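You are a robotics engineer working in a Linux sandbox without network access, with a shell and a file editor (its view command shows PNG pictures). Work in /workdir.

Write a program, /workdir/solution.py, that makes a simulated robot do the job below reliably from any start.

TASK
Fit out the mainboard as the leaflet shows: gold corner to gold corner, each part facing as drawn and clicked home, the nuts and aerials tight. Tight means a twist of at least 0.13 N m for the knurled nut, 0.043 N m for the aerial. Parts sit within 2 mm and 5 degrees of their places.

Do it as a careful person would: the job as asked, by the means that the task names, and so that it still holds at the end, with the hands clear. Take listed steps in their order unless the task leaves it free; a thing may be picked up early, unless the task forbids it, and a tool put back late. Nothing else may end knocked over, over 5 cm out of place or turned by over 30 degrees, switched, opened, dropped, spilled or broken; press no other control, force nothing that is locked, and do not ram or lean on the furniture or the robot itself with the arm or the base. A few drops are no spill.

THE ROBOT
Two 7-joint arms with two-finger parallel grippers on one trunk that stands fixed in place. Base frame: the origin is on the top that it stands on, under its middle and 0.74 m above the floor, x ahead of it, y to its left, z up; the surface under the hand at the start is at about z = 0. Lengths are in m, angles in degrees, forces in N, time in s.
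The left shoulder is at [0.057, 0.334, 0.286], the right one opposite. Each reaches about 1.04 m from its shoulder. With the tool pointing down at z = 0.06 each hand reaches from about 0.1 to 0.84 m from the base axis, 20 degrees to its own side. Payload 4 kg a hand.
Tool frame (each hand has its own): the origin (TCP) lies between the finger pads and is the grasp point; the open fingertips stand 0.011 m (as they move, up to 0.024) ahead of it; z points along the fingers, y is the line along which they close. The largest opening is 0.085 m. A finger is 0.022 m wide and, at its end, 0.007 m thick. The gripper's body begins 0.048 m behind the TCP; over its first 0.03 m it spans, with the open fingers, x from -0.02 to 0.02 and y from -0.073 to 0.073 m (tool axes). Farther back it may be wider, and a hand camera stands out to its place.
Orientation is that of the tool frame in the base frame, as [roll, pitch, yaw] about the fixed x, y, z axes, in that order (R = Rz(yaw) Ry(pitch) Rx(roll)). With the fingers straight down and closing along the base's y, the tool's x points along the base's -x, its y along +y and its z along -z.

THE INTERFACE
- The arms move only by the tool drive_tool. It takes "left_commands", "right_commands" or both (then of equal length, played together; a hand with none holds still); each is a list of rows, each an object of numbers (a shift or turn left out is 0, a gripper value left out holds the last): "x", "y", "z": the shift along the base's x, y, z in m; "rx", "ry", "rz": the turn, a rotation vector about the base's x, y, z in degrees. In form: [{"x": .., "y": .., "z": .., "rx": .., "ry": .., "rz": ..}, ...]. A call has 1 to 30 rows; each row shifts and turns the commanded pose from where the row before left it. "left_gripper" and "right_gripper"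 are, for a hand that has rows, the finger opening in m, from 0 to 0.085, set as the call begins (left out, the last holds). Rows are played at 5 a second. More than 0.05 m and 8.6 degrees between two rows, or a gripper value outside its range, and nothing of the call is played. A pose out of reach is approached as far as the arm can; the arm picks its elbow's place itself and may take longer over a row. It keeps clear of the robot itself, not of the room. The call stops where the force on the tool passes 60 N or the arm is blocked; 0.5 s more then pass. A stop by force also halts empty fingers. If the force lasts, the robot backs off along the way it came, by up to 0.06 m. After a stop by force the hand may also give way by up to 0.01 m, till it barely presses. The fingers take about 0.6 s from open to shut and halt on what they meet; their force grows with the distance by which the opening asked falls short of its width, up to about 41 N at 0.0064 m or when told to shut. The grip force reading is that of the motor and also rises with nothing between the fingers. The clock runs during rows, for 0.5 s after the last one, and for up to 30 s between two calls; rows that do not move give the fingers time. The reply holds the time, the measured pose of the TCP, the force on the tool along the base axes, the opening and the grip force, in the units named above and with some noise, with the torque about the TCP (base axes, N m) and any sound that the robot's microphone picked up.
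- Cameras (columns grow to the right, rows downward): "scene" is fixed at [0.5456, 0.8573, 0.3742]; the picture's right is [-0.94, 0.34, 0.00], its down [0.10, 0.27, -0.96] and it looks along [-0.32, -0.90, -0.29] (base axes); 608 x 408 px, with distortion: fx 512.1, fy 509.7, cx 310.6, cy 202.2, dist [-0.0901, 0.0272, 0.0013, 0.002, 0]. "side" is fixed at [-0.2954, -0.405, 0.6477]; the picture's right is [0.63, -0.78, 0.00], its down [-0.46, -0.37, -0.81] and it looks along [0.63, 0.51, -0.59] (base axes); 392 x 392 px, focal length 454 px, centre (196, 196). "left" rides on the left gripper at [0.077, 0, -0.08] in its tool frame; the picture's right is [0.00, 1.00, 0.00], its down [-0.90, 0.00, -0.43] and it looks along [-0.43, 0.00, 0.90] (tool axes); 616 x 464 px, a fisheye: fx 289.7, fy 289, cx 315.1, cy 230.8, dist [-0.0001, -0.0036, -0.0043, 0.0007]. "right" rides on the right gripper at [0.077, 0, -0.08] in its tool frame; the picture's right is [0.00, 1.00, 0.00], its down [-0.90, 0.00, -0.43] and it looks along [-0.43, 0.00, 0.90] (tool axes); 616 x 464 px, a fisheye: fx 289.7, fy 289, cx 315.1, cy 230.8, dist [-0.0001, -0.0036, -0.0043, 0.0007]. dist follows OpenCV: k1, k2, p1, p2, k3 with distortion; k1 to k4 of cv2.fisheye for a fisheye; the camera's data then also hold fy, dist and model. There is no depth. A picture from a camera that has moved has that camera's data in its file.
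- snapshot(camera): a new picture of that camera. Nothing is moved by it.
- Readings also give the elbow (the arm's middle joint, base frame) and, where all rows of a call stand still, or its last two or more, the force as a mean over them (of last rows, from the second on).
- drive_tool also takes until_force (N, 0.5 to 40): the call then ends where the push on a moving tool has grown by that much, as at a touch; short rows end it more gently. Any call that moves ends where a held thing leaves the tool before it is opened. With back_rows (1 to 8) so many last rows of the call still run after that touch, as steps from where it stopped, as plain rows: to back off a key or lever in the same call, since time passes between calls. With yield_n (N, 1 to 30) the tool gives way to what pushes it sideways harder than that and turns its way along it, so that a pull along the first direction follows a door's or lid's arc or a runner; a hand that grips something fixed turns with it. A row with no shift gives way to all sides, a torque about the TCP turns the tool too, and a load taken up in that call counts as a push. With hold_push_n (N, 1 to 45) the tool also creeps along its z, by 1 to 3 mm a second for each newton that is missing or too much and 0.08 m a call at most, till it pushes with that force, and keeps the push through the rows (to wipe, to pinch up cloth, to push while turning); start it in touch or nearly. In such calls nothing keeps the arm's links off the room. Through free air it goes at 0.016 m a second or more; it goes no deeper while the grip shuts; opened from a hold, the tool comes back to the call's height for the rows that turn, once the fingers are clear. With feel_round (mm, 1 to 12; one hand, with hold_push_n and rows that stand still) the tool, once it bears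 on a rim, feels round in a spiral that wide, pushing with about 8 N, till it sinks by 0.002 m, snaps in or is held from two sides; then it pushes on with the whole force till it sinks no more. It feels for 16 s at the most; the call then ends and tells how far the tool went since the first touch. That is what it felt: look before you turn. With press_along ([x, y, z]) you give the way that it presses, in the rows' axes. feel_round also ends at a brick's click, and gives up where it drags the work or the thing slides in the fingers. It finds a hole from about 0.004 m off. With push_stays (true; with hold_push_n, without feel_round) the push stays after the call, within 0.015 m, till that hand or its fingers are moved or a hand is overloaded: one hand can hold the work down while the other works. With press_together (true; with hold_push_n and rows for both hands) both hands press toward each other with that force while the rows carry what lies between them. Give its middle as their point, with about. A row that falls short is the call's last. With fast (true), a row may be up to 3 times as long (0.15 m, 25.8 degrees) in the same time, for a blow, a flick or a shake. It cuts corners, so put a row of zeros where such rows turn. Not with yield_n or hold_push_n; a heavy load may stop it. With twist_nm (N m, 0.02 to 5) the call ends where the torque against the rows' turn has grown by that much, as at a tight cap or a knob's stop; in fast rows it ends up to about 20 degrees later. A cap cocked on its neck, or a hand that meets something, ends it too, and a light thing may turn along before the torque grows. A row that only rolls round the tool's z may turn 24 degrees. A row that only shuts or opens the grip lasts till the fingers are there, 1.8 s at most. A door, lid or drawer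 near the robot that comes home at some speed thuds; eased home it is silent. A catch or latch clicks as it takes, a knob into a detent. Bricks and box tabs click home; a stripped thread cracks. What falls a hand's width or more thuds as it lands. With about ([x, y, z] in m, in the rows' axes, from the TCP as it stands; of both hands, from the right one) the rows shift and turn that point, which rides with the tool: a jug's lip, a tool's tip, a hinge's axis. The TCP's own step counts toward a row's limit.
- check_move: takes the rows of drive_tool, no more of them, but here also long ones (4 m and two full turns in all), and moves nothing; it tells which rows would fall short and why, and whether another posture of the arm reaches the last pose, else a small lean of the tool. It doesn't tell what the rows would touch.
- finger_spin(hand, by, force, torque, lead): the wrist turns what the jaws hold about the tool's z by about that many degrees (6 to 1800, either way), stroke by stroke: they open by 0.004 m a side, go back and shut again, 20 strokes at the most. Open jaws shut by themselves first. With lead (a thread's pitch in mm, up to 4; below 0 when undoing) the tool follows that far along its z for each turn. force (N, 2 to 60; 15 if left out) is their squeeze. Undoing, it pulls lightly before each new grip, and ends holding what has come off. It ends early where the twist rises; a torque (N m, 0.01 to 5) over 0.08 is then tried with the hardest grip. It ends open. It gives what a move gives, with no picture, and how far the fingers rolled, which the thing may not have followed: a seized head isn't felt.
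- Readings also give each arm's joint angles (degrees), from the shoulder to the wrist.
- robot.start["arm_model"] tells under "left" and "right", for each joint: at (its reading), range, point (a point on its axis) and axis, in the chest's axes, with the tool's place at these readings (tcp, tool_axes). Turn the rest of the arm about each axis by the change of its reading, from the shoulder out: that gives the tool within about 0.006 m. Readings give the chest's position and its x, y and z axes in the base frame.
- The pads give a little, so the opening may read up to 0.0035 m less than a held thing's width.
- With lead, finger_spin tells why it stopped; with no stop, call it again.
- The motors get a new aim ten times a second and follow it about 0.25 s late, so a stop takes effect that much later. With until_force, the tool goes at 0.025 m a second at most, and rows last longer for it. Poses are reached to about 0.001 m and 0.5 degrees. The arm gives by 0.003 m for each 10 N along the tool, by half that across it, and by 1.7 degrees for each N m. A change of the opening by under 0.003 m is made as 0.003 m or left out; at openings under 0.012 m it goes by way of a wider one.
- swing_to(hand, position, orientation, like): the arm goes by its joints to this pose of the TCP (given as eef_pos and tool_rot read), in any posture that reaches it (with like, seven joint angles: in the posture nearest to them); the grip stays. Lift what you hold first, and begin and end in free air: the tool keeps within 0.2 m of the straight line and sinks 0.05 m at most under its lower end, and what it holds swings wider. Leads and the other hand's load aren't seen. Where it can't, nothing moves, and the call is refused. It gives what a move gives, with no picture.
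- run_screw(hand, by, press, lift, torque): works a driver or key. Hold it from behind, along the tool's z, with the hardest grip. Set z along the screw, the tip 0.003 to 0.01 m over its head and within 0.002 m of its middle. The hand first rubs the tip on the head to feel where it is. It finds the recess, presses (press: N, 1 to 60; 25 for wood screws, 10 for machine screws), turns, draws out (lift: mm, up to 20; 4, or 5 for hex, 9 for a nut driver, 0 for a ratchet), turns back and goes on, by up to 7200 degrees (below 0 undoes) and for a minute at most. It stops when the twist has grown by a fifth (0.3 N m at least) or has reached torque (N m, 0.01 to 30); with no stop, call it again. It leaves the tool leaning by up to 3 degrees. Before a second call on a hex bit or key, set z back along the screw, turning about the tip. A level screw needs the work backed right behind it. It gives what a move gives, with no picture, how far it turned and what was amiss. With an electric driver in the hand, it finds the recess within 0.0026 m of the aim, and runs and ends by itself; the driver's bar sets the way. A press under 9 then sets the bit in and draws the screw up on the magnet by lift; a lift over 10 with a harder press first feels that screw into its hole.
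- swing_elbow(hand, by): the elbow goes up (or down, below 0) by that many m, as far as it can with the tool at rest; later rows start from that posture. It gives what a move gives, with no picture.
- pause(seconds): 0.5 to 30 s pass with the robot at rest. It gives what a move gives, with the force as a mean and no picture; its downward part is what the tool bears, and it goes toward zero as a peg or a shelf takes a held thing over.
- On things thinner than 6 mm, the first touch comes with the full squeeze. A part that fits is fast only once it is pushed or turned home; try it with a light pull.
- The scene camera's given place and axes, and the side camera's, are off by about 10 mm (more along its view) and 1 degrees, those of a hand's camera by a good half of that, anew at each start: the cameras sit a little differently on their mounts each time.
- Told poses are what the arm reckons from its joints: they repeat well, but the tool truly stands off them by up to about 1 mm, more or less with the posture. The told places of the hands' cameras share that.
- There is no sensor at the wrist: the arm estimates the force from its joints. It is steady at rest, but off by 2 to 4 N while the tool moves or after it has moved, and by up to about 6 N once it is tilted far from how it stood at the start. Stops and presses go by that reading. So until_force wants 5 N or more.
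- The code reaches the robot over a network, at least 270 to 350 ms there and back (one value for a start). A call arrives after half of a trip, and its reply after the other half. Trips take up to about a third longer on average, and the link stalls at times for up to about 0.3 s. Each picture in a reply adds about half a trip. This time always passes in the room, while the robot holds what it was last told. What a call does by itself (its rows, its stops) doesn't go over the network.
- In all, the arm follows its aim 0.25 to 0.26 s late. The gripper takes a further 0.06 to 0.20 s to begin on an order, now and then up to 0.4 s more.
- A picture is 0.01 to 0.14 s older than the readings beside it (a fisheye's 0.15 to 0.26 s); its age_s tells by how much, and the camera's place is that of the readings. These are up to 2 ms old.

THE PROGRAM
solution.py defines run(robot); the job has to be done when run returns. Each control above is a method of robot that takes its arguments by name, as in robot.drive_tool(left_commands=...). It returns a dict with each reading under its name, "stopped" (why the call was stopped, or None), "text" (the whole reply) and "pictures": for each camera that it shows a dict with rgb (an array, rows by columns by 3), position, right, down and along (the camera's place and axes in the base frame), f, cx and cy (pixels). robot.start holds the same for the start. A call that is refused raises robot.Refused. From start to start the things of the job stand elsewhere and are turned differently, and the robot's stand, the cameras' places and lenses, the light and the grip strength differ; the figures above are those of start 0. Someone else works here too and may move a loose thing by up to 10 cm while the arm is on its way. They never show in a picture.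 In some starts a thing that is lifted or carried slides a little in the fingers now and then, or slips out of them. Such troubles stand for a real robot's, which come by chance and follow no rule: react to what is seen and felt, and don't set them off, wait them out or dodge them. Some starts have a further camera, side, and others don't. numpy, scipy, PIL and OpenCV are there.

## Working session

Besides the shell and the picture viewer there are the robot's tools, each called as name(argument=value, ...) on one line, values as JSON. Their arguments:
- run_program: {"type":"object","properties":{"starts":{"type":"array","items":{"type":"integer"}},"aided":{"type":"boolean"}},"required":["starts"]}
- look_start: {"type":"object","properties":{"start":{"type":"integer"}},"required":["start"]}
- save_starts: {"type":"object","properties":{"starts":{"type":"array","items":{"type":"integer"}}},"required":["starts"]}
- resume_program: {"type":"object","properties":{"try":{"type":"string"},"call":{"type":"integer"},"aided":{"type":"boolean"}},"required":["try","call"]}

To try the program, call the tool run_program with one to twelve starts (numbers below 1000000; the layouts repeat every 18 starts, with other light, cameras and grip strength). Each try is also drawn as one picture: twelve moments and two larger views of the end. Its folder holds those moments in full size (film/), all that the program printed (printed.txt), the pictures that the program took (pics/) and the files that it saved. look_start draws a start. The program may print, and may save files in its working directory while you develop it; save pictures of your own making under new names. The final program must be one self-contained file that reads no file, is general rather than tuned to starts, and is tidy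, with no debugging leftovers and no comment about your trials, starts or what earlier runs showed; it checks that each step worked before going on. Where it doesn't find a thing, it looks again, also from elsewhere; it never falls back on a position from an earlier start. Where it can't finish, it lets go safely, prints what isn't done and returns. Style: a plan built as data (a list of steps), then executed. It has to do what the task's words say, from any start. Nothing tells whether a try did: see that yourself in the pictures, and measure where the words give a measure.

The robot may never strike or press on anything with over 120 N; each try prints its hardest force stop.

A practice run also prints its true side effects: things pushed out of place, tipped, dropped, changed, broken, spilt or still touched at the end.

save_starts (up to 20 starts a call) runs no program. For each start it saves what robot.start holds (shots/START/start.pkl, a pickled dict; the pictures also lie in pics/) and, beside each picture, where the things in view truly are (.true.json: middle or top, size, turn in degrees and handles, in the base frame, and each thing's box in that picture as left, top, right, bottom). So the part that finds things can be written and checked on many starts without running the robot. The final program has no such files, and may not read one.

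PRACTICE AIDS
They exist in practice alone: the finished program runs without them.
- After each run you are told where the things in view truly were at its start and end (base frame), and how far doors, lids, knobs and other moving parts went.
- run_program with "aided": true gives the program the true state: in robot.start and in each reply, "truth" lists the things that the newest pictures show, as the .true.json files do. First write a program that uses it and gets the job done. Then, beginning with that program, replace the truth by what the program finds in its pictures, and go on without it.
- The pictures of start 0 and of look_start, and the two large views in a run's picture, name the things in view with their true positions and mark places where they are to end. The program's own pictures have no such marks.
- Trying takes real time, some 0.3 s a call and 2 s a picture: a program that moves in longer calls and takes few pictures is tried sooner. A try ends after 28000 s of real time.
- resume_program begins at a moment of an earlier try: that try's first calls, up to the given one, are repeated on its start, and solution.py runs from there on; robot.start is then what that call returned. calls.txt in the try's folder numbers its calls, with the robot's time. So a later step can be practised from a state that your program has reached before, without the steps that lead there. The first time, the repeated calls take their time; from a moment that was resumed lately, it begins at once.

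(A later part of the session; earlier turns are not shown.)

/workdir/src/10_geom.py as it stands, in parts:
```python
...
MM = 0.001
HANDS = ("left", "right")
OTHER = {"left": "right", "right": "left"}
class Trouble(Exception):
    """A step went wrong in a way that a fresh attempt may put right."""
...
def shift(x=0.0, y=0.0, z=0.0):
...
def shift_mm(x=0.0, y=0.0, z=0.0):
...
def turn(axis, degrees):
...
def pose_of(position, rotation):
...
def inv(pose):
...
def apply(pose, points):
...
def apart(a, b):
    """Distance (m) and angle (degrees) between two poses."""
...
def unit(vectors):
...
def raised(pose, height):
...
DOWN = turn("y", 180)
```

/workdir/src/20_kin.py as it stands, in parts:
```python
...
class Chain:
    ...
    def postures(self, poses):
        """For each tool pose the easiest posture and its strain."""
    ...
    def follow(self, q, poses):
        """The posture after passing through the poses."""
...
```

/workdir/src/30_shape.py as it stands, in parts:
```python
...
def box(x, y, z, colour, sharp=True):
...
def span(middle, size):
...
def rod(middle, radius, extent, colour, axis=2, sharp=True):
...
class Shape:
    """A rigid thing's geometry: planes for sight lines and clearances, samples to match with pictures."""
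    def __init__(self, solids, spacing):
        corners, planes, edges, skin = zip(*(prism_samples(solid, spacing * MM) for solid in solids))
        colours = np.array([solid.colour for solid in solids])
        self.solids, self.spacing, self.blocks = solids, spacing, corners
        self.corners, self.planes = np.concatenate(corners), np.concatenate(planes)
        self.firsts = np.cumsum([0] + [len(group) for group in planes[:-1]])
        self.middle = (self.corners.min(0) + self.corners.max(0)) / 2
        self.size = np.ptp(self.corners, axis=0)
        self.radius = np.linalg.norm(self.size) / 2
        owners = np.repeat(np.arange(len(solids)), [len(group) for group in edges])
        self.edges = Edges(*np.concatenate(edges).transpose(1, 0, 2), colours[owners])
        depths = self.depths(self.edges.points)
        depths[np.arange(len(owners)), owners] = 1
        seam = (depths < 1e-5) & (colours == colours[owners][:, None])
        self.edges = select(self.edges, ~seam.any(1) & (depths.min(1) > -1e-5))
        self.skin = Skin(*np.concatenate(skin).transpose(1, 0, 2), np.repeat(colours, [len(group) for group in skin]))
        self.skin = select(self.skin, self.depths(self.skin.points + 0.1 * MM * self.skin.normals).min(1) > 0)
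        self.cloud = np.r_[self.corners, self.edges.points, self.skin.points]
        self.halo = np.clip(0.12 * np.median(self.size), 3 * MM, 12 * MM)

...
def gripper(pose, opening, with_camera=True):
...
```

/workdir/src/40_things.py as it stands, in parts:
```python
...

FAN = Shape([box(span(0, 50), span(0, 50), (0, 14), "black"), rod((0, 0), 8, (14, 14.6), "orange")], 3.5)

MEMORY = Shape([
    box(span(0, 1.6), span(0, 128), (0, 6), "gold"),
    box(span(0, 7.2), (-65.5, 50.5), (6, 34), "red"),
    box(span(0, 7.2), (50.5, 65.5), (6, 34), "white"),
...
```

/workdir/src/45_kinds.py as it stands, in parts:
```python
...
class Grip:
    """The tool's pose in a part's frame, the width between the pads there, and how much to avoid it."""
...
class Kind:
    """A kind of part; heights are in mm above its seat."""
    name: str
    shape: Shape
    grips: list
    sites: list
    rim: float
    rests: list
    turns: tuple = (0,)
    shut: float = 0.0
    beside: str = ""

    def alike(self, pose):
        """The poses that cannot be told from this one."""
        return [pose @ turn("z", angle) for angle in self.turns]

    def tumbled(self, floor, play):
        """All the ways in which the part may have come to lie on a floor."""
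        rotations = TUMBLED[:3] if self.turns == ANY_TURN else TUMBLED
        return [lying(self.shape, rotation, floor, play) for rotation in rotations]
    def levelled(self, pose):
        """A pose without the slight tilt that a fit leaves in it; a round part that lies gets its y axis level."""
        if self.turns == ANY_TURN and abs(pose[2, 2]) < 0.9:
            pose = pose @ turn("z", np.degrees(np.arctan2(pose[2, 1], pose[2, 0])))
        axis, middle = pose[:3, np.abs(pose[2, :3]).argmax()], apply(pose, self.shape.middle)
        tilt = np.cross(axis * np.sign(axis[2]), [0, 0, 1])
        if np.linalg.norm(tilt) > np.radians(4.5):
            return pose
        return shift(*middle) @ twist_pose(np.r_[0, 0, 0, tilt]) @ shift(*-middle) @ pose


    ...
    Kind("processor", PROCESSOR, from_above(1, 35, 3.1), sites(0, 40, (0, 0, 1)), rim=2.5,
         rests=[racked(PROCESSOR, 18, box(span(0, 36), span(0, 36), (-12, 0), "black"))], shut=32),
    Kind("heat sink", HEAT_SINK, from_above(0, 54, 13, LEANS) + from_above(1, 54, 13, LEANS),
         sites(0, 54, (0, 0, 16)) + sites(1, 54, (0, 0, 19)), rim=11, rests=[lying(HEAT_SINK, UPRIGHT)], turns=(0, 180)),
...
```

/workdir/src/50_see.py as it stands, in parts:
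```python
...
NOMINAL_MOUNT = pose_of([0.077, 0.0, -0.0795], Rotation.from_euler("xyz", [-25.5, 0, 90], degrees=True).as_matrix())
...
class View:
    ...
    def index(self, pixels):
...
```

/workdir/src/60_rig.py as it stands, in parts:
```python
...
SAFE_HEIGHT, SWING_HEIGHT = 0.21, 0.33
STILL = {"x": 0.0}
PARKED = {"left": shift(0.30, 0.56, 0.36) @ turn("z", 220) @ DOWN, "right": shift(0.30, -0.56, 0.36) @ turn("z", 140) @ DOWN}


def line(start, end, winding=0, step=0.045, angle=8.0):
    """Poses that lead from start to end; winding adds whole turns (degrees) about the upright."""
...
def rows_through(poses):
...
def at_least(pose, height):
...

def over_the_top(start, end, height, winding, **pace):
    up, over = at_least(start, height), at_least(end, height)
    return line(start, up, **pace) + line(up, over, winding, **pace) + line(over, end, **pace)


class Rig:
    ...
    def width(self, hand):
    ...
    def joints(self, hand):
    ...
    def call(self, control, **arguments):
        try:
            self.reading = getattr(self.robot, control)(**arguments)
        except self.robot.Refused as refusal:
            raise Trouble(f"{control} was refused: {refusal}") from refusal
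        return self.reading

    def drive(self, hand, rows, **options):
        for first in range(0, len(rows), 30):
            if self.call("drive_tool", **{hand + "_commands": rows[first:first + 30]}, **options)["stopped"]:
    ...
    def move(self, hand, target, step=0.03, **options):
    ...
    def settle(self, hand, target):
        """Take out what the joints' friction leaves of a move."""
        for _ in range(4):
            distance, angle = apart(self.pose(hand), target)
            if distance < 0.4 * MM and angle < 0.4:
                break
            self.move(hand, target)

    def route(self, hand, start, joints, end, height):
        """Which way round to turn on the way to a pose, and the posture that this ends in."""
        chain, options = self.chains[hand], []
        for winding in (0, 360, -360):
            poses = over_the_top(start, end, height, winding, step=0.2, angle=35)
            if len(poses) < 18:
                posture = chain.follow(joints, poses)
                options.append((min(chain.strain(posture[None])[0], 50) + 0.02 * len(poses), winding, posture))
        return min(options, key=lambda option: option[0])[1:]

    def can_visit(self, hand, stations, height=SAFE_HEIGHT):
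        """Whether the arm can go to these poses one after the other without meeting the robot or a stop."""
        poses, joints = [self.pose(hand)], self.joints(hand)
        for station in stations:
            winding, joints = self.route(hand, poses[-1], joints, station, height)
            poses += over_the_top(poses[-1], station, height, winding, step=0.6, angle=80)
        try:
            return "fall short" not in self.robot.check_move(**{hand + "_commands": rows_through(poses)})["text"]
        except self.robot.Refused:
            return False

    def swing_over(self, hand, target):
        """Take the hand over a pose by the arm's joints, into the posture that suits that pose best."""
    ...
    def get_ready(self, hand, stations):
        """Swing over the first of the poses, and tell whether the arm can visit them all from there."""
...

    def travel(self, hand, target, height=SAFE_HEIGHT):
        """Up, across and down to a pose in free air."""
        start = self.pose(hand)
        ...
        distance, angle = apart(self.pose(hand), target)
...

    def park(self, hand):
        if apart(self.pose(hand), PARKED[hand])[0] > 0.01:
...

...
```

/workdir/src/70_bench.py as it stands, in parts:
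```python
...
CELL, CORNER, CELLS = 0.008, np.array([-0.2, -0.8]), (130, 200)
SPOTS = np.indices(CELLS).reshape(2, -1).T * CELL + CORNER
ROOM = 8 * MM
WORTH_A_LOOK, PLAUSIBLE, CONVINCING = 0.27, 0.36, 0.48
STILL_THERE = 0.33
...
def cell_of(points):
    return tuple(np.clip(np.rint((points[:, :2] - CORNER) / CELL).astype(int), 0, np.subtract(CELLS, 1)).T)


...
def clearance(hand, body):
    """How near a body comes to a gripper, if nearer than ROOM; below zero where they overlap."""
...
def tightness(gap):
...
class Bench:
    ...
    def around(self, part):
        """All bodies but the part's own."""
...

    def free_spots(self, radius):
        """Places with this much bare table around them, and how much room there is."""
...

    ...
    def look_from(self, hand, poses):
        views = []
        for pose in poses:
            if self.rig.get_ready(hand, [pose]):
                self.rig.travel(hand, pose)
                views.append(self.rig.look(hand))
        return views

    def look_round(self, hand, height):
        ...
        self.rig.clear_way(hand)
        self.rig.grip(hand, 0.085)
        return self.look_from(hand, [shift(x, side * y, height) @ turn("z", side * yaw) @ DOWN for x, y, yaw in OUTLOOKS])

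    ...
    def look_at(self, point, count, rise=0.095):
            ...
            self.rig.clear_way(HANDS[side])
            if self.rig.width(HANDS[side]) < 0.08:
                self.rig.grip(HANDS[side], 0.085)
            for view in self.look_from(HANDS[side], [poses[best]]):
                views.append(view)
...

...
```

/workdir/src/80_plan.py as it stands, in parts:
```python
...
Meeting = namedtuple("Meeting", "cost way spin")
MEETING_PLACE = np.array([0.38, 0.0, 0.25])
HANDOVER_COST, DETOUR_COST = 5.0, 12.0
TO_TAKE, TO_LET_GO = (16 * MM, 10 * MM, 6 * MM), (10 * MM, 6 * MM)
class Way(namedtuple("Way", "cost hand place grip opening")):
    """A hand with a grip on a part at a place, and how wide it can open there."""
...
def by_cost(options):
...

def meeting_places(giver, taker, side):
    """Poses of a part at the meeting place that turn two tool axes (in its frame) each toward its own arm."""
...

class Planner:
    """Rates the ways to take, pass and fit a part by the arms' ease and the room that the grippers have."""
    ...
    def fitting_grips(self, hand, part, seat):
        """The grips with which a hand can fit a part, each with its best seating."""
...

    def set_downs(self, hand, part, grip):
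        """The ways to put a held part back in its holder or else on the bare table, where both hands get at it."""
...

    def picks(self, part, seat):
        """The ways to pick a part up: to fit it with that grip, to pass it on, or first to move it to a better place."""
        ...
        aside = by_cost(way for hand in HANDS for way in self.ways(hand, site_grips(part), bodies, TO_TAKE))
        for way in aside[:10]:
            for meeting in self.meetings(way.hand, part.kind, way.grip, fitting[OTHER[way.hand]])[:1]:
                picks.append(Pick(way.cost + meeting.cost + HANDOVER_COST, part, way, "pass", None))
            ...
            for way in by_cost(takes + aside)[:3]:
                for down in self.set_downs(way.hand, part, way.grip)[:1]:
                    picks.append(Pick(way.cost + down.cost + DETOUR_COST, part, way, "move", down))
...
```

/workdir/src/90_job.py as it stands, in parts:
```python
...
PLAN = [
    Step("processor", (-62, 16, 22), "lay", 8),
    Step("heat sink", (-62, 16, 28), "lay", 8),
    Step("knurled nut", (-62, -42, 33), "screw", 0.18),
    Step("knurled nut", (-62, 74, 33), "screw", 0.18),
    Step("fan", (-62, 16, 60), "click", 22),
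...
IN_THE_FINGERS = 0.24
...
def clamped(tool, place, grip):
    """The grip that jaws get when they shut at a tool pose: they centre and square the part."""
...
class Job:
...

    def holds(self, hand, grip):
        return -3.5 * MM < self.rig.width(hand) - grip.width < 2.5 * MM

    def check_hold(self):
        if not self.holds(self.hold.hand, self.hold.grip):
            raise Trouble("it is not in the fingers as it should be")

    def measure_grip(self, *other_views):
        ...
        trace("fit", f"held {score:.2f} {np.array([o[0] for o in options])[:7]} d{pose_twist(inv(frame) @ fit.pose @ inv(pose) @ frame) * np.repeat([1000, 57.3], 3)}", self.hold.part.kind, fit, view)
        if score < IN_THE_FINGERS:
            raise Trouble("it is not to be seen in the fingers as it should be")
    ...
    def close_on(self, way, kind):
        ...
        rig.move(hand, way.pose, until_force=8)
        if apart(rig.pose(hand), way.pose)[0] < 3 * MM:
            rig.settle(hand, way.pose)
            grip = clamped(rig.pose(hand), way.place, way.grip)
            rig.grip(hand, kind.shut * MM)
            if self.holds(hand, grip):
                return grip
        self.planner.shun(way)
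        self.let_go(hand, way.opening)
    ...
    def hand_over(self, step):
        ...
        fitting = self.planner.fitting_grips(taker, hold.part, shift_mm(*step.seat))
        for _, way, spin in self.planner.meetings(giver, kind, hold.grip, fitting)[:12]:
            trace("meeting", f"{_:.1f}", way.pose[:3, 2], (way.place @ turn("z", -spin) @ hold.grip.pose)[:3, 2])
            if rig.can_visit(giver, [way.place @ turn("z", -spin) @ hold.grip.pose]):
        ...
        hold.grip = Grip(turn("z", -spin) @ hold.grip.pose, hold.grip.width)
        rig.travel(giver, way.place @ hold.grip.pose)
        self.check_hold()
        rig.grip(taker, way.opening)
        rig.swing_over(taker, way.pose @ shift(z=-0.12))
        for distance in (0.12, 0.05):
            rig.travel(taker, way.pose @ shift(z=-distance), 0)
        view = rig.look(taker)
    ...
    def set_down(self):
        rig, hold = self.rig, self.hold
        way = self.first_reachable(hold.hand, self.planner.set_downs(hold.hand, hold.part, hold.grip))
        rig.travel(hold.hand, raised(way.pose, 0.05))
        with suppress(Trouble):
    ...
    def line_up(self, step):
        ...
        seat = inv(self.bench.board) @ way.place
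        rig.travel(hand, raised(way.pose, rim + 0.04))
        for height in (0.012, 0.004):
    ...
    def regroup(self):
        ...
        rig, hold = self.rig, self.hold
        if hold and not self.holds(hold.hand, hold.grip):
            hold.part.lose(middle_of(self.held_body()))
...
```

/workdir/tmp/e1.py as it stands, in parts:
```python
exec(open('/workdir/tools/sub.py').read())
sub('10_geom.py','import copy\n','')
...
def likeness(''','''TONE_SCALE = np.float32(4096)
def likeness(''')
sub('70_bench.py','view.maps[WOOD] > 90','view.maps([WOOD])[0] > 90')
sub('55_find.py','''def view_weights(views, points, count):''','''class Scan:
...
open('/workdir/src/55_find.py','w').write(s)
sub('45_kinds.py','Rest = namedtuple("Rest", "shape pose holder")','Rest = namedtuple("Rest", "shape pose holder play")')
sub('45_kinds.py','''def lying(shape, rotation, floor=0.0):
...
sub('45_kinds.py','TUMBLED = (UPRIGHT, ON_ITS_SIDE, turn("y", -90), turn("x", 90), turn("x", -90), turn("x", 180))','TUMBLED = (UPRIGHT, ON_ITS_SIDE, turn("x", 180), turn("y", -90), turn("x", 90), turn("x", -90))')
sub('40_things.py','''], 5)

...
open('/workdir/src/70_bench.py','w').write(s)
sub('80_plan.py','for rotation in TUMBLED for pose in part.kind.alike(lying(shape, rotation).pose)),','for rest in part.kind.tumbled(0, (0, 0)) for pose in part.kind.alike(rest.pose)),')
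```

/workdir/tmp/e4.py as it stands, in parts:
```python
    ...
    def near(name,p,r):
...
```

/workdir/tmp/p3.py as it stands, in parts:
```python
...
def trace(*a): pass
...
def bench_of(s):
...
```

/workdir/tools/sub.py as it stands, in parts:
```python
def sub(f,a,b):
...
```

```bash
cd /workdir && cp -r src src_029 && cat > tmp/ed2.py <<'E'
exec(open('/workdir/tools/sub.py').read())
# --- kinds
sub('45_kinds.py','''    shut: float = 0.0
    beside''','''    shut: float = 0.0
    depths: tuple = (0.0,)
    beside''')
sub('45_kinds.py','''    """A kind of part; heights are in mm above its seat."""''','''    """A kind of part. In mm: how high its seat's rim is, how far the jaws shut, and how deep they try in turn."""''')
sub('45_kinds.py','''"black"))], shut=32),''','''"black"))],
         shut=32, depths=(1.3, 0.6, -0.1, -0.8)),''')
sub('45_kinds.py','''turn("z", np.degrees(np.arctan2(pose[2, 1], pose[2, 0])))''','''turn("z", (np.degrees(np.arctan2(pose[2, 1], pose[2, 0])) + 90) % 180 - 90)''')
sub('40_things.py','''FAN = Shape([box(span(0, 50), span(0, 50), (0, 14), "black"), rod((0, 0), 8, (14, 14.6), "orange")], 3.5)''',
'''FAN = Shape([
    box(span(0, 50), span(0, 50), (0, 14), "black"),
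    rod((0, 0), 8, (14, 14.6), "orange"),
    rod((0, 0), 8, (-0.1, 0), "dull", sharp=False),
], 3.5)''')
# --- rig
sub('60_rig.py','''STILL = {"x": 0.0}
''','''STILL = {"x": 0.0}
MISHAPS = ("left the tool", "was blocked", "passed its limit")
''')
sub('60_rig.py','''from refusal
        return self.reading
''','''from refusal
        if any(words in (self.reading["stopped"] or "") for words in MISHAPS):
            raise Trouble(self.reading["stopped"].partition(";")[0])
        return self.reading
''')
sub('60_rig.py','''        for _ in range(4):
            distance, angle = apart(self.pose(hand), target)
            if distance < 0.4 * MM and angle < 0.4:
                break
            self.move(hand, target)
''','''        for _ in range(4):
            self.expect(hand, target, 50, 15)
            distance, angle = apart(self.pose(hand), target)
            if distance < 0.4 * MM and angle < 0.4:
                break
            self.move(hand, target)

    def expect(self, hand, target, mm=5, degrees=3):
        distance, angle = apart(self.pose(hand), target)
        if distance > mm * MM or angle > degrees:
            raise Trouble(f"the {hand} hand is {distance / MM:.0f} mm and {angle:.0f} degrees from where it should be")
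''')
sub('60_rig.py','''            poses += over_the_top(poses[-1], station, height, winding, step=0.6, angle=80)
        try:
''','''            poses += over_the_top(poses[-1], station, height, winding, step=0.6, angle=80)
        return self.can_follow(hand, poses[1:])

    def can_follow(self, hand, poses):
        poses = [self.pose(hand), *poses[::-1][::1 + len(poses) // 30][::-1]]
        try:
''')
sub('60_rig.py','''    def can_visit(self, hand, stations, height=SAFE_HEIGHT):''','''    def can_visit(self, hand, stations):''')
sub('60_rig.py','''joints, station, height)
            poses += over_the_top(poses[-1], station, height, winding''','''joints, station)
            poses += over_the_top(poses[-1], station, winding''')
sub('60_rig.py','''    def route(self, hand, start, joints, end, height):''','''    def route(self, hand, start, joints, end):''')
sub('60_rig.py','''over_the_top(start, end, height, winding, step=0.2''','''over_the_top(start, end, winding, step=0.2''')
sub('60_rig.py','''def over_the_top(start, end, height, winding, **pace):
    up, over = at_least(start, height), at_least(end, height)''','''def over_the_top(start, end, winding, **pace):
    up, over = at_least(start, SAFE_HEIGHT), at_least(end, SAFE_HEIGHT)''')
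s=open('/workdir/src/60_rig.py').read()
a=s.index('    def travel('); b=s.index('    def park(')
s=s[:a]+'''    def follow(self, hand, poses):
        self.drive(hand, rows_through([self.pose(hand), *poses]))
        self.expect(hand, poses[-1])

    def travel(self, hand, target):
        """Up, across and down to a pose in free air."""
        winding, _ = self.route(hand, self.pose(hand), self.joints(hand), target)
        self.follow(hand, over_the_top(self.pose(hand), target, winding))

'''+s[b:]
open('/workdir/src/60_rig.py','w').write(s)
# --- bench
sub('70_bench.py','''    return tuple(np.clip(np.rint((points[:, :2] - CORNER) / CELL).astype(int), 0, np.subtract(CELLS, 1)).T)
''','''    cells = np.clip(np.rint((points[..., :2] - CORNER) / CELL).astype(int), 0, np.subtract(CELLS, 1))
    return cells[..., 0], cells[..., 1]


def skimming(relief, poses, cloud):
    """The poses, each at the height at which a cloud of points in its frame just passes over a relief."""
    points = cloud @ poses[:, :3, :3].transpose(0, 2, 1) + poses[:, None, :3, 3]
    poses = poses.copy()
    poses[:, 2, 3] += (relief[cell_of(points)] - points[..., 2]).max(1) + HEADROOM
    return poses
''')
sub('70_bench.py','''ROOM = 8 * MM
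''','''ROOM, HEADROOM, LOOSE_HEIGHT = 8 * MM, 20 * MM, 20 * MM
''')
sub('70_bench.py','''    def free_spots(self''','''    def relief(self, part):
        """How high all but a part reaches over each cell of the table; small loose things may lie anywhere."""
        heights = np.maximum(self.heights, LOOSE_HEIGHT)
        for shape, pose in self.around(part):
            points = apply(pose, shape.cloud)
            np.maximum.at(heights, cell_of(points), points[:, 2])
        return cv2.dilate(heights, np.ones((3, 3), np.uint8))

    def free_spots(self''')
sub('70_bench.py','''            if self.rig.get_ready(hand, [pose]):
                self.rig.travel(hand, pose)
''','''            if self.rig.get_ready(hand, [pose]):
                if self.rig.width(hand) < 0.08:
                    self.rig.grip(hand, 0.085)
                self.rig.travel(hand, pose)
''')
sub('70_bench.py','''        self.rig.grip(hand, 0.085)
        return self.look_from''','''        return self.look_from''')
sub('70_bench.py','''            if self.rig.width(HANDS[side]) < 0.08:
                self.rig.grip(HANDS[side], 0.085)
''','')
sub('30_shape.py','''        self.halo = ''','''        self.sparse = np.r_[self.corners, self.skin.points[::1 + len(self.skin.points) // 400]]
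        self.halo = ''')
# --- planner
sub('80_plan.py','''MEETING_PLACE = np.array([0.38, 0.0, 0.25])
''','''PACE = {"step": 0.015, "angle": 7.0}
''')
s=open('/workdir/src/80_plan.py').read()
a=s.index('def meeting_places('); b=s.index('class Planner')
s=s[:a]+'''def meeting_turns(giver, taker, side):
    """Turns of a part that point two tool axes (in its frame) each away from its own arm, and neither upward."""
    across = -side * unit(giver - taker)
    other = unit(np.cross(across, np.eye(3)[np.abs(across).argmin()]))
    frame = pose_of(np.zeros(3), np.array([np.cross(across, other), across, other]))
    turns = np.array([turn("z", yaw) @ turn("y", roll) @ frame for yaw in (0, -25, 25) for roll in range(0, 360, 20)])
    return turns[np.maximum(turns[:, 2, :3] @ giver, turns[:, 2, :3] @ taker) < 0.1]


def low_path(relief, cloud, start, end, winding, bend):
    """Poses at a gentle pace from start to end, bowed sideways by bend, with the cloud just clear of the relief."""
    poses = np.array([start, *line(start, end, winding, PACE["step"] / np.hypot(1, 3 * bend), PACE["angle"])])
    order = np.arange(len(poses))
    poses[:, :3, 3] += np.outer(np.sin(np.pi * order / order[-1]), bend * np.cross(end[:3, 3] - start[:3, 3], [0, 0, 1]))
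    slopes = PACE["step"] * np.maximum(np.abs(order - order[:, None]) - 1, 0)
    poses[:, 2, 3] = (skimming(relief, poses, cloud)[:, 2, 3] - slopes).max(1)
    return [*line(start, poses[0], **PACE), *poses[1:], *line(poses[-1], end, **PACE)]


'''+s[b:]
a=s.index('    def set_downs('); b=s.index('    def picks(')
s=s[:a]+'''    def open_spots(self, radius, near):
        """A few places apart from each other with bare table around them, where both hands get at a thing."""
        spots, room = self.bench.free_spots(radius)
        if not len(spots):
            raise Trouble("there is no room on the table")
        overhead = [shift(*spot, 0.04) @ turn("z", 180) @ DOWN for spot in spots]
        costs = sum(np.minimum(chain.postures(overhead)[1], 6) for chain in self.chains.values())
        costs += 3 * np.linalg.norm(spots - near[:2], axis=1) - 40 * np.minimum(room, 0.09)
        chosen = []
        for spot in spots[np.argsort(costs)]:
            if len(chosen) < 3 and all(np.linalg.norm(spot - other) > 0.08 for other in chosen):
                chosen.append(spot)
        return chosen

    def set_downs(self, hand, part, grip, near):
        """The ways to put a held part back in its holder or else on the bare table."""
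        shape, bodies = part.kind.shape, self.bench.around(part)
        ways = self.ways(hand, [(place, grip) for place in part.kind.alike(part.holder.pose)], bodies, TO_LET_GO) if part.holder else []
        if ways:
            return ways
        rest = min((pose for rest in part.kind.tumbled(0, (0, 0)) for pose in part.kind.alike(rest.pose)),
                   key=lambda pose: (pose @ grip.pose)[2, 2] + 10 * apply(pose, shape.middle)[2])
        rest = shift(*-apply(rest, shape.middle)[:2]) @ rest
        places = [shift(*spot) @ turn("z", yaw) @ rest for spot in self.open_spots(shape.radius + 0.02, near) for yaw in range(0, 360, 45)]
        return self.ways(hand, [(place, grip) for place in places], bodies, TO_LET_GO)

    def meetings(self, hand, part, grip, fitting, spots):
        """The ways in which the other hand can take a part from this one, low over a spot, with one of the fitting grips."""
        options = []
        for (taking, seating), spin in itertools.product(fitting.items(), part.kind.turns):
            giver = gripper(turn("z", -spin) @ grip.pose, grip.width + TO_LET_GO[0])
            if giver.pose[:3, 2] @ taking.pose[:3, 2] < 0.4:
                taker = gripper(taking.pose, min(taking.width + 12 * MM, 0.085))
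                lenses = np.linalg.norm(((giver.pose - taker.pose) @ NOMINAL_MOUNT)[:3, 3])
                options.append(Meeting(seating.cost + tightness(clearance(taker, giver)) - 2 * lenses, taking, spin))
        meetings, relief = [], self.bench.relief(part)
        for cost, taking, spin in by_cost(options)[:4]:
            tools = {hand: turn("z", -spin) @ grip.pose, OTHER[hand]: taking.pose}
            turns = meeting_turns(*(tool[:3, 2] for tool in tools.values()), self.chains[hand].side)
            if not len(turns):
                continue
            opening = min(taking.width + 12 * MM, 0.085)
            hands = [gripper(tool @ shift(z=-back), opening) for tool in tools.values() for back in (0, 0.12)]
            cloud = np.concatenate([part.kind.shape.sparse, *(apply(pose, shape.sparse) for shape, pose in hands)])
            places = skimming(relief, np.concatenate([shift(*spot) @ turns for spot in spots]), cloud)
            strains = sum(self.chains[arm].postures(places @ tool)[1] + 3 * np.clip((places @ tool)[:, 2, 2] + 0.4, 0, None)
                          for arm, tool in tools.items())
            meetings += [Meeting(cost + strain + 15 * place[2, 3], Way(cost, OTHER[hand], place, taking, opening), spin)
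                         for place, strain in zip(places, strains)]
        return by_cost(meetings)

    def low_paths(self, part, grip, start, end, winding):
        """Paths on which a hand carries a part with little room to fall, the lowest first."""
        relief = self.bench.relief(part)
        cloud = np.r_[gripper(np.eye(4), grip.width).shape.sparse, apply(inv(grip.pose), part.kind.shape.sparse)]
        paths = [low_path(relief, cloud, start, end, winding, bend) for bend in (0, 0.15, -0.15, 0.3, -0.3, 0.5, -0.5)]
        return sorted(paths, key=lambda path: sum(pose[2, 3] ** 2 for pose in path))

'''+s[b:]
open('/workdir/src/80_plan.py','w').write(s)
sub('80_plan.py','''        for way in aside[:10]:
            for meeting in self.meetings(way.hand, part.kind, way.grip, fitting[OTHER[way.hand]])[:1]:''','''        spots = self.open_spots(0.03, part.pose[:3, 3])[:2]
        for way in aside[:10]:
            for meeting in self.meetings(way.hand, part, way.grip, fitting[OTHER[way.hand]], spots)[:1]:''')
sub('80_plan.py','''self.set_downs(way.hand, part, way.grip)[:1]''','''self.set_downs(way.hand, part, way.grip, part.pose[:3, 3])[:1]''')
# --- job
sub('90_job.py','''    def holds(self, hand, grip):
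        return -3.5 * MM < self.rig.width(hand) - grip.width < 2.5 * MM

    def check_hold(self):
        if not self.holds(self.hold.hand, self.hold.grip):
            raise Trouble("it is not in the fingers as it should be")
''','''    def holds(self, hand, kind, grip):
        return max(grip.width - 3.5 * MM, (kind.shut + 1.2) * MM) < self.rig.width(hand) < grip.width + 1.7 * MM

    def check_hold(self):
        if not self.holds(self.hold.hand, self.hold.part.kind, self.hold.grip):
            raise Trouble("it is not in the fingers as it should be")

    def carry(self, target):
        """Take the held part to a pose of the tool, gently and low where the arm allows."""
        rig, hold = self.rig, self.hold
        start = rig.pose(hold.hand)
        winding, _ = rig.route(hold.hand, start, rig.joints(hold.hand), target)
        paths = self.planner.low_paths(hold.part, hold.grip, start, target, winding)
        path = next((path for path in paths if rig.can_follow(hold.hand, path)), over_the_top(start, target, winding, **PACE))
        trace("carry", len(path), [k for k, other in enumerate(paths) if other is path], np.array([pose[2, 3] for pose in path[::4]]) * 100)
        rig.follow(hold.hand, path)
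        self.check_hold()
''')
sub('90_job.py','''        if apart(rig.pose(hand), way.pose)[0] < 3 * MM:
            rig.settle(hand, way.pose)
            grip = clamped(rig.pose(hand), way.place, way.grip)
            rig.grip(hand, kind.shut * MM)
            if self.holds(hand, grip):
                return grip
''','''        for depth in kind.depths if apart(rig.pose(hand), way.pose)[0] < 3 * MM else ():
            rig.settle(hand, way.pose @ shift_mm(z=depth))
            grip = clamped(rig.pose(hand), way.place, way.grip)
            rig.grip(hand, kind.shut * MM)
            if self.holds(hand, kind, grip):
                return grip
            if rig.width(hand) < grip.width:
                break
            rig.grip(hand, way.opening)
''')
sub('90_job.py','''self.planner.meetings(giver, kind, hold.grip, fitting)[:12]:
            trace("meeting", f"{_:.1f}", way.pose[:3, 2],''','''self.planner.meetings(giver, hold.part, hold.grip, fitting, spots)[:12]:
            trace("meeting", f"{_:.1f}", way.place[:3, 3], way.pose[:3, 2],''')
sub('90_job.py','''        for _, way, spin in''','''        spots = self.planner.open_spots(0.03, rig.pose(giver)[:3, 3])
        for _, way, spin in''')
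sub('90_job.py','''        rig.travel(giver, way.place @ hold.grip.pose)
        self.check_hold()
''','''        self.carry(way.place @ hold.grip.pose)
''')
sub('90_job.py','''            rig.travel(taker, way.pose @ shift(z=-distance), 0)''','''            rig.follow(taker, line(rig.pose(taker), way.pose @ shift(z=-distance)))''')
sub('90_job.py','''self.planner.set_downs(hold.hand, hold.part, hold.grip))
        rig.travel(hold.hand, raised(way.pose, 0.05))''','''self.planner.set_downs(hold.hand, hold.part, hold.grip, rig.pose(hold.hand)[:3, 3]))
        self.carry(raised(way.pose, 0.05))''')
sub('90_job.py','''        rig.travel(hand, raised(way.pose, rim + 0.04))''','''        self.carry(raised(way.pose, rim + 0.04))''')
sub('90_job.py','''not self.holds(hold.hand, hold.grip):''','''not self.holds(hold.hand, hold.part.kind, hold.grip):''')
sub('90_job.py','''        if score < IN_THE_FINGERS:''','''        if score < IN_THE_FINGERS:''')
E
python3 tmp/ed2.py && bash tools/mk.sh && cat > tmp/p6.py <<'E'
src=open('/workdir/tmp/p3.py').read().split("if __name__")[0]; exec(src)
import matplotlib; matplotlib.use('Agg')
E
cat > tmp/p6.py <<'E'
src=open('/workdir/tmp/p3.py').read().split("if __name__")[0]; exec(src)
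ims=[]
for s in map(int,sys.argv[1:]):
    b=bench_of(s); pl=Planner(b); out=[]; t=time.time(); paths=[]; rel0=None
    for st in PLAN:
        seat=shift_mm(*st.seat)
        ps=by_cost(k for p in b.parts if p.kind.name==st.kind and p.pose is not None for k in pl.picks(p,seat))
        if not ps: out.append(st.kind[:4]+' NONE'); continue
        k=ps[0]; w=k.way; part=k.part; part.pose=None; grip=w.grip; start=raised(w.pose,0.03); then=k.then; txt=f"{st.kind[:2]} {k.aim[0]}{w.hand[0]}{k.cost:.1f}"
        if st.kind=='knurled nut' and rel0 is None: rel0=b.relief(part)
        if k.aim=='pass':
            fitting=pl.fitting_grips(OTHER[w.hand],part,seat)
            m=pl.meetings(w.hand,part,grip,fitting,pl.open_spots(0.03,w.pose[:3,3]))[0]
            g=Grip(turn('z',-m.spin)@grip.pose,grip.width)
            paths.append(pl.low_paths(part,g,start,m.way.place@g.pose,0)[0]); txt+=f" M{(m.way.place[:3,3]*100).round().astype(int)}"
            grip=m.way.grip; start=m.way.pose; then=fitting[grip]
        paths.append(pl.low_paths(part,grip,start,raised(then.pose,0.045),0)[0])
        low=[apply(p@inv(grip.pose),part.kind.shape.corners)[:,2].min() for p in paths[-1]]
        out.append(txt+f" h{np.mean(low)*100:.0f}/{np.max(low)*100:.0f}"); part.seat=seat
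    print(s%18,' | '.join(out),f'{time.time()-t:.0f}s',flush=True)
    im=cv2.resize(cv2.applyColorMap(np.uint8(np.clip(rel0/0.15,0,1)*255),cv2.COLORMAP_BONE),None,fx=4,fy=4,interpolation=cv2.INTER_NEAREST)
    for i,p in enumerate(paths):
        cv2.polylines(im,[np.int32([((q[:2,3]-CORNER)/CELL*4+2)[::-1] for q in p])],False,[int(x) for x in cv2.applyColorMap(np.uint8([[i*16]]),cv2.COLORMAP_HSV)[0,0]],1,cv2.LINE_AA)
    ims.append(im[80:400,160:660][::-1,::-1])
cv2.imwrite('tmp/a.png',np.vstack([np.hstack(ims[i:i+2]) for i in range(0,len(ims),2)]))
E
python3 tmp/p6.py 19 23 28 25
```

```text
1946 solution.py
1 pr fr2.4 h12/24 | he fl3.7 h6/7 | kn pr7.9 M[41  6  7] h6/8 | kn pr7.1 M[41  6  7] h6/8 | fa fr1.0 h13/24 | me fl1.3 h5/7 | me fl9.3 h5/7 | po pl6.6 M[47 10  7] h5/7 | gr fr1.9 h10/17 | dr fl1.5 h4/6 | bo fl0.9 h6/10 | ae fl1.2 h6/9 | ae fl0.7 h6/8 37s
5 pr fr2.3 h13/24 | he fl2.5 h5/7 | kn pr7.6 M[34  0  9] h6/8 | kn pr7.1 M[34  0  8] h5/8 | fa fr0.8 h5/10 | me fr2.4 h8/9 | me fl8.8 h7/9 | po pl7.1 M[34  0  7] h5/7 | gr fl0.9 h10/17 | dr fr3.7 h7/9 | bo fl2.9 h6/9 | ae fl0.9 h5/8 | ae fl0.2 h5/8 34s
10 pr fr2.0 h14/24 | he fl3.2 h5/7 | kn pr7.5 M[41 -3  7] h6/8 | kn pr8.0 M[41 -3  7] h5/8 | fa fr0.2 h6/11 | me fl1.3 h8/9 | me fr9.3 h7/9 | po pr9.0 M[41 -3  6] h5/7 | gr fl0.9 h11/18 | dr fl2.9 h7/9 | bo fl1.6 h4/7 | ae fl0.0 h5/8 | ae fl0.0 h9/15 30s
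7 pr fr1.6 h15/24 | he fr0.0 h5/7 | kn pr7.4 M[41 10  7] h5/8 | kn pl9.6 M[41 10  7] h7/9 | fa fr1.4 h14/25 | me fl2.4 h5/6 | me fl11.5 h5/6 | po pr9.4 M[41 10  6] h4/6 | gr fl0.3 h11/17 | dr fl3.0 h4/5 | bo fl1.8 h8/17 | ae fl0.0 h6/11 | ae fl0.2 h5/8 37s
```

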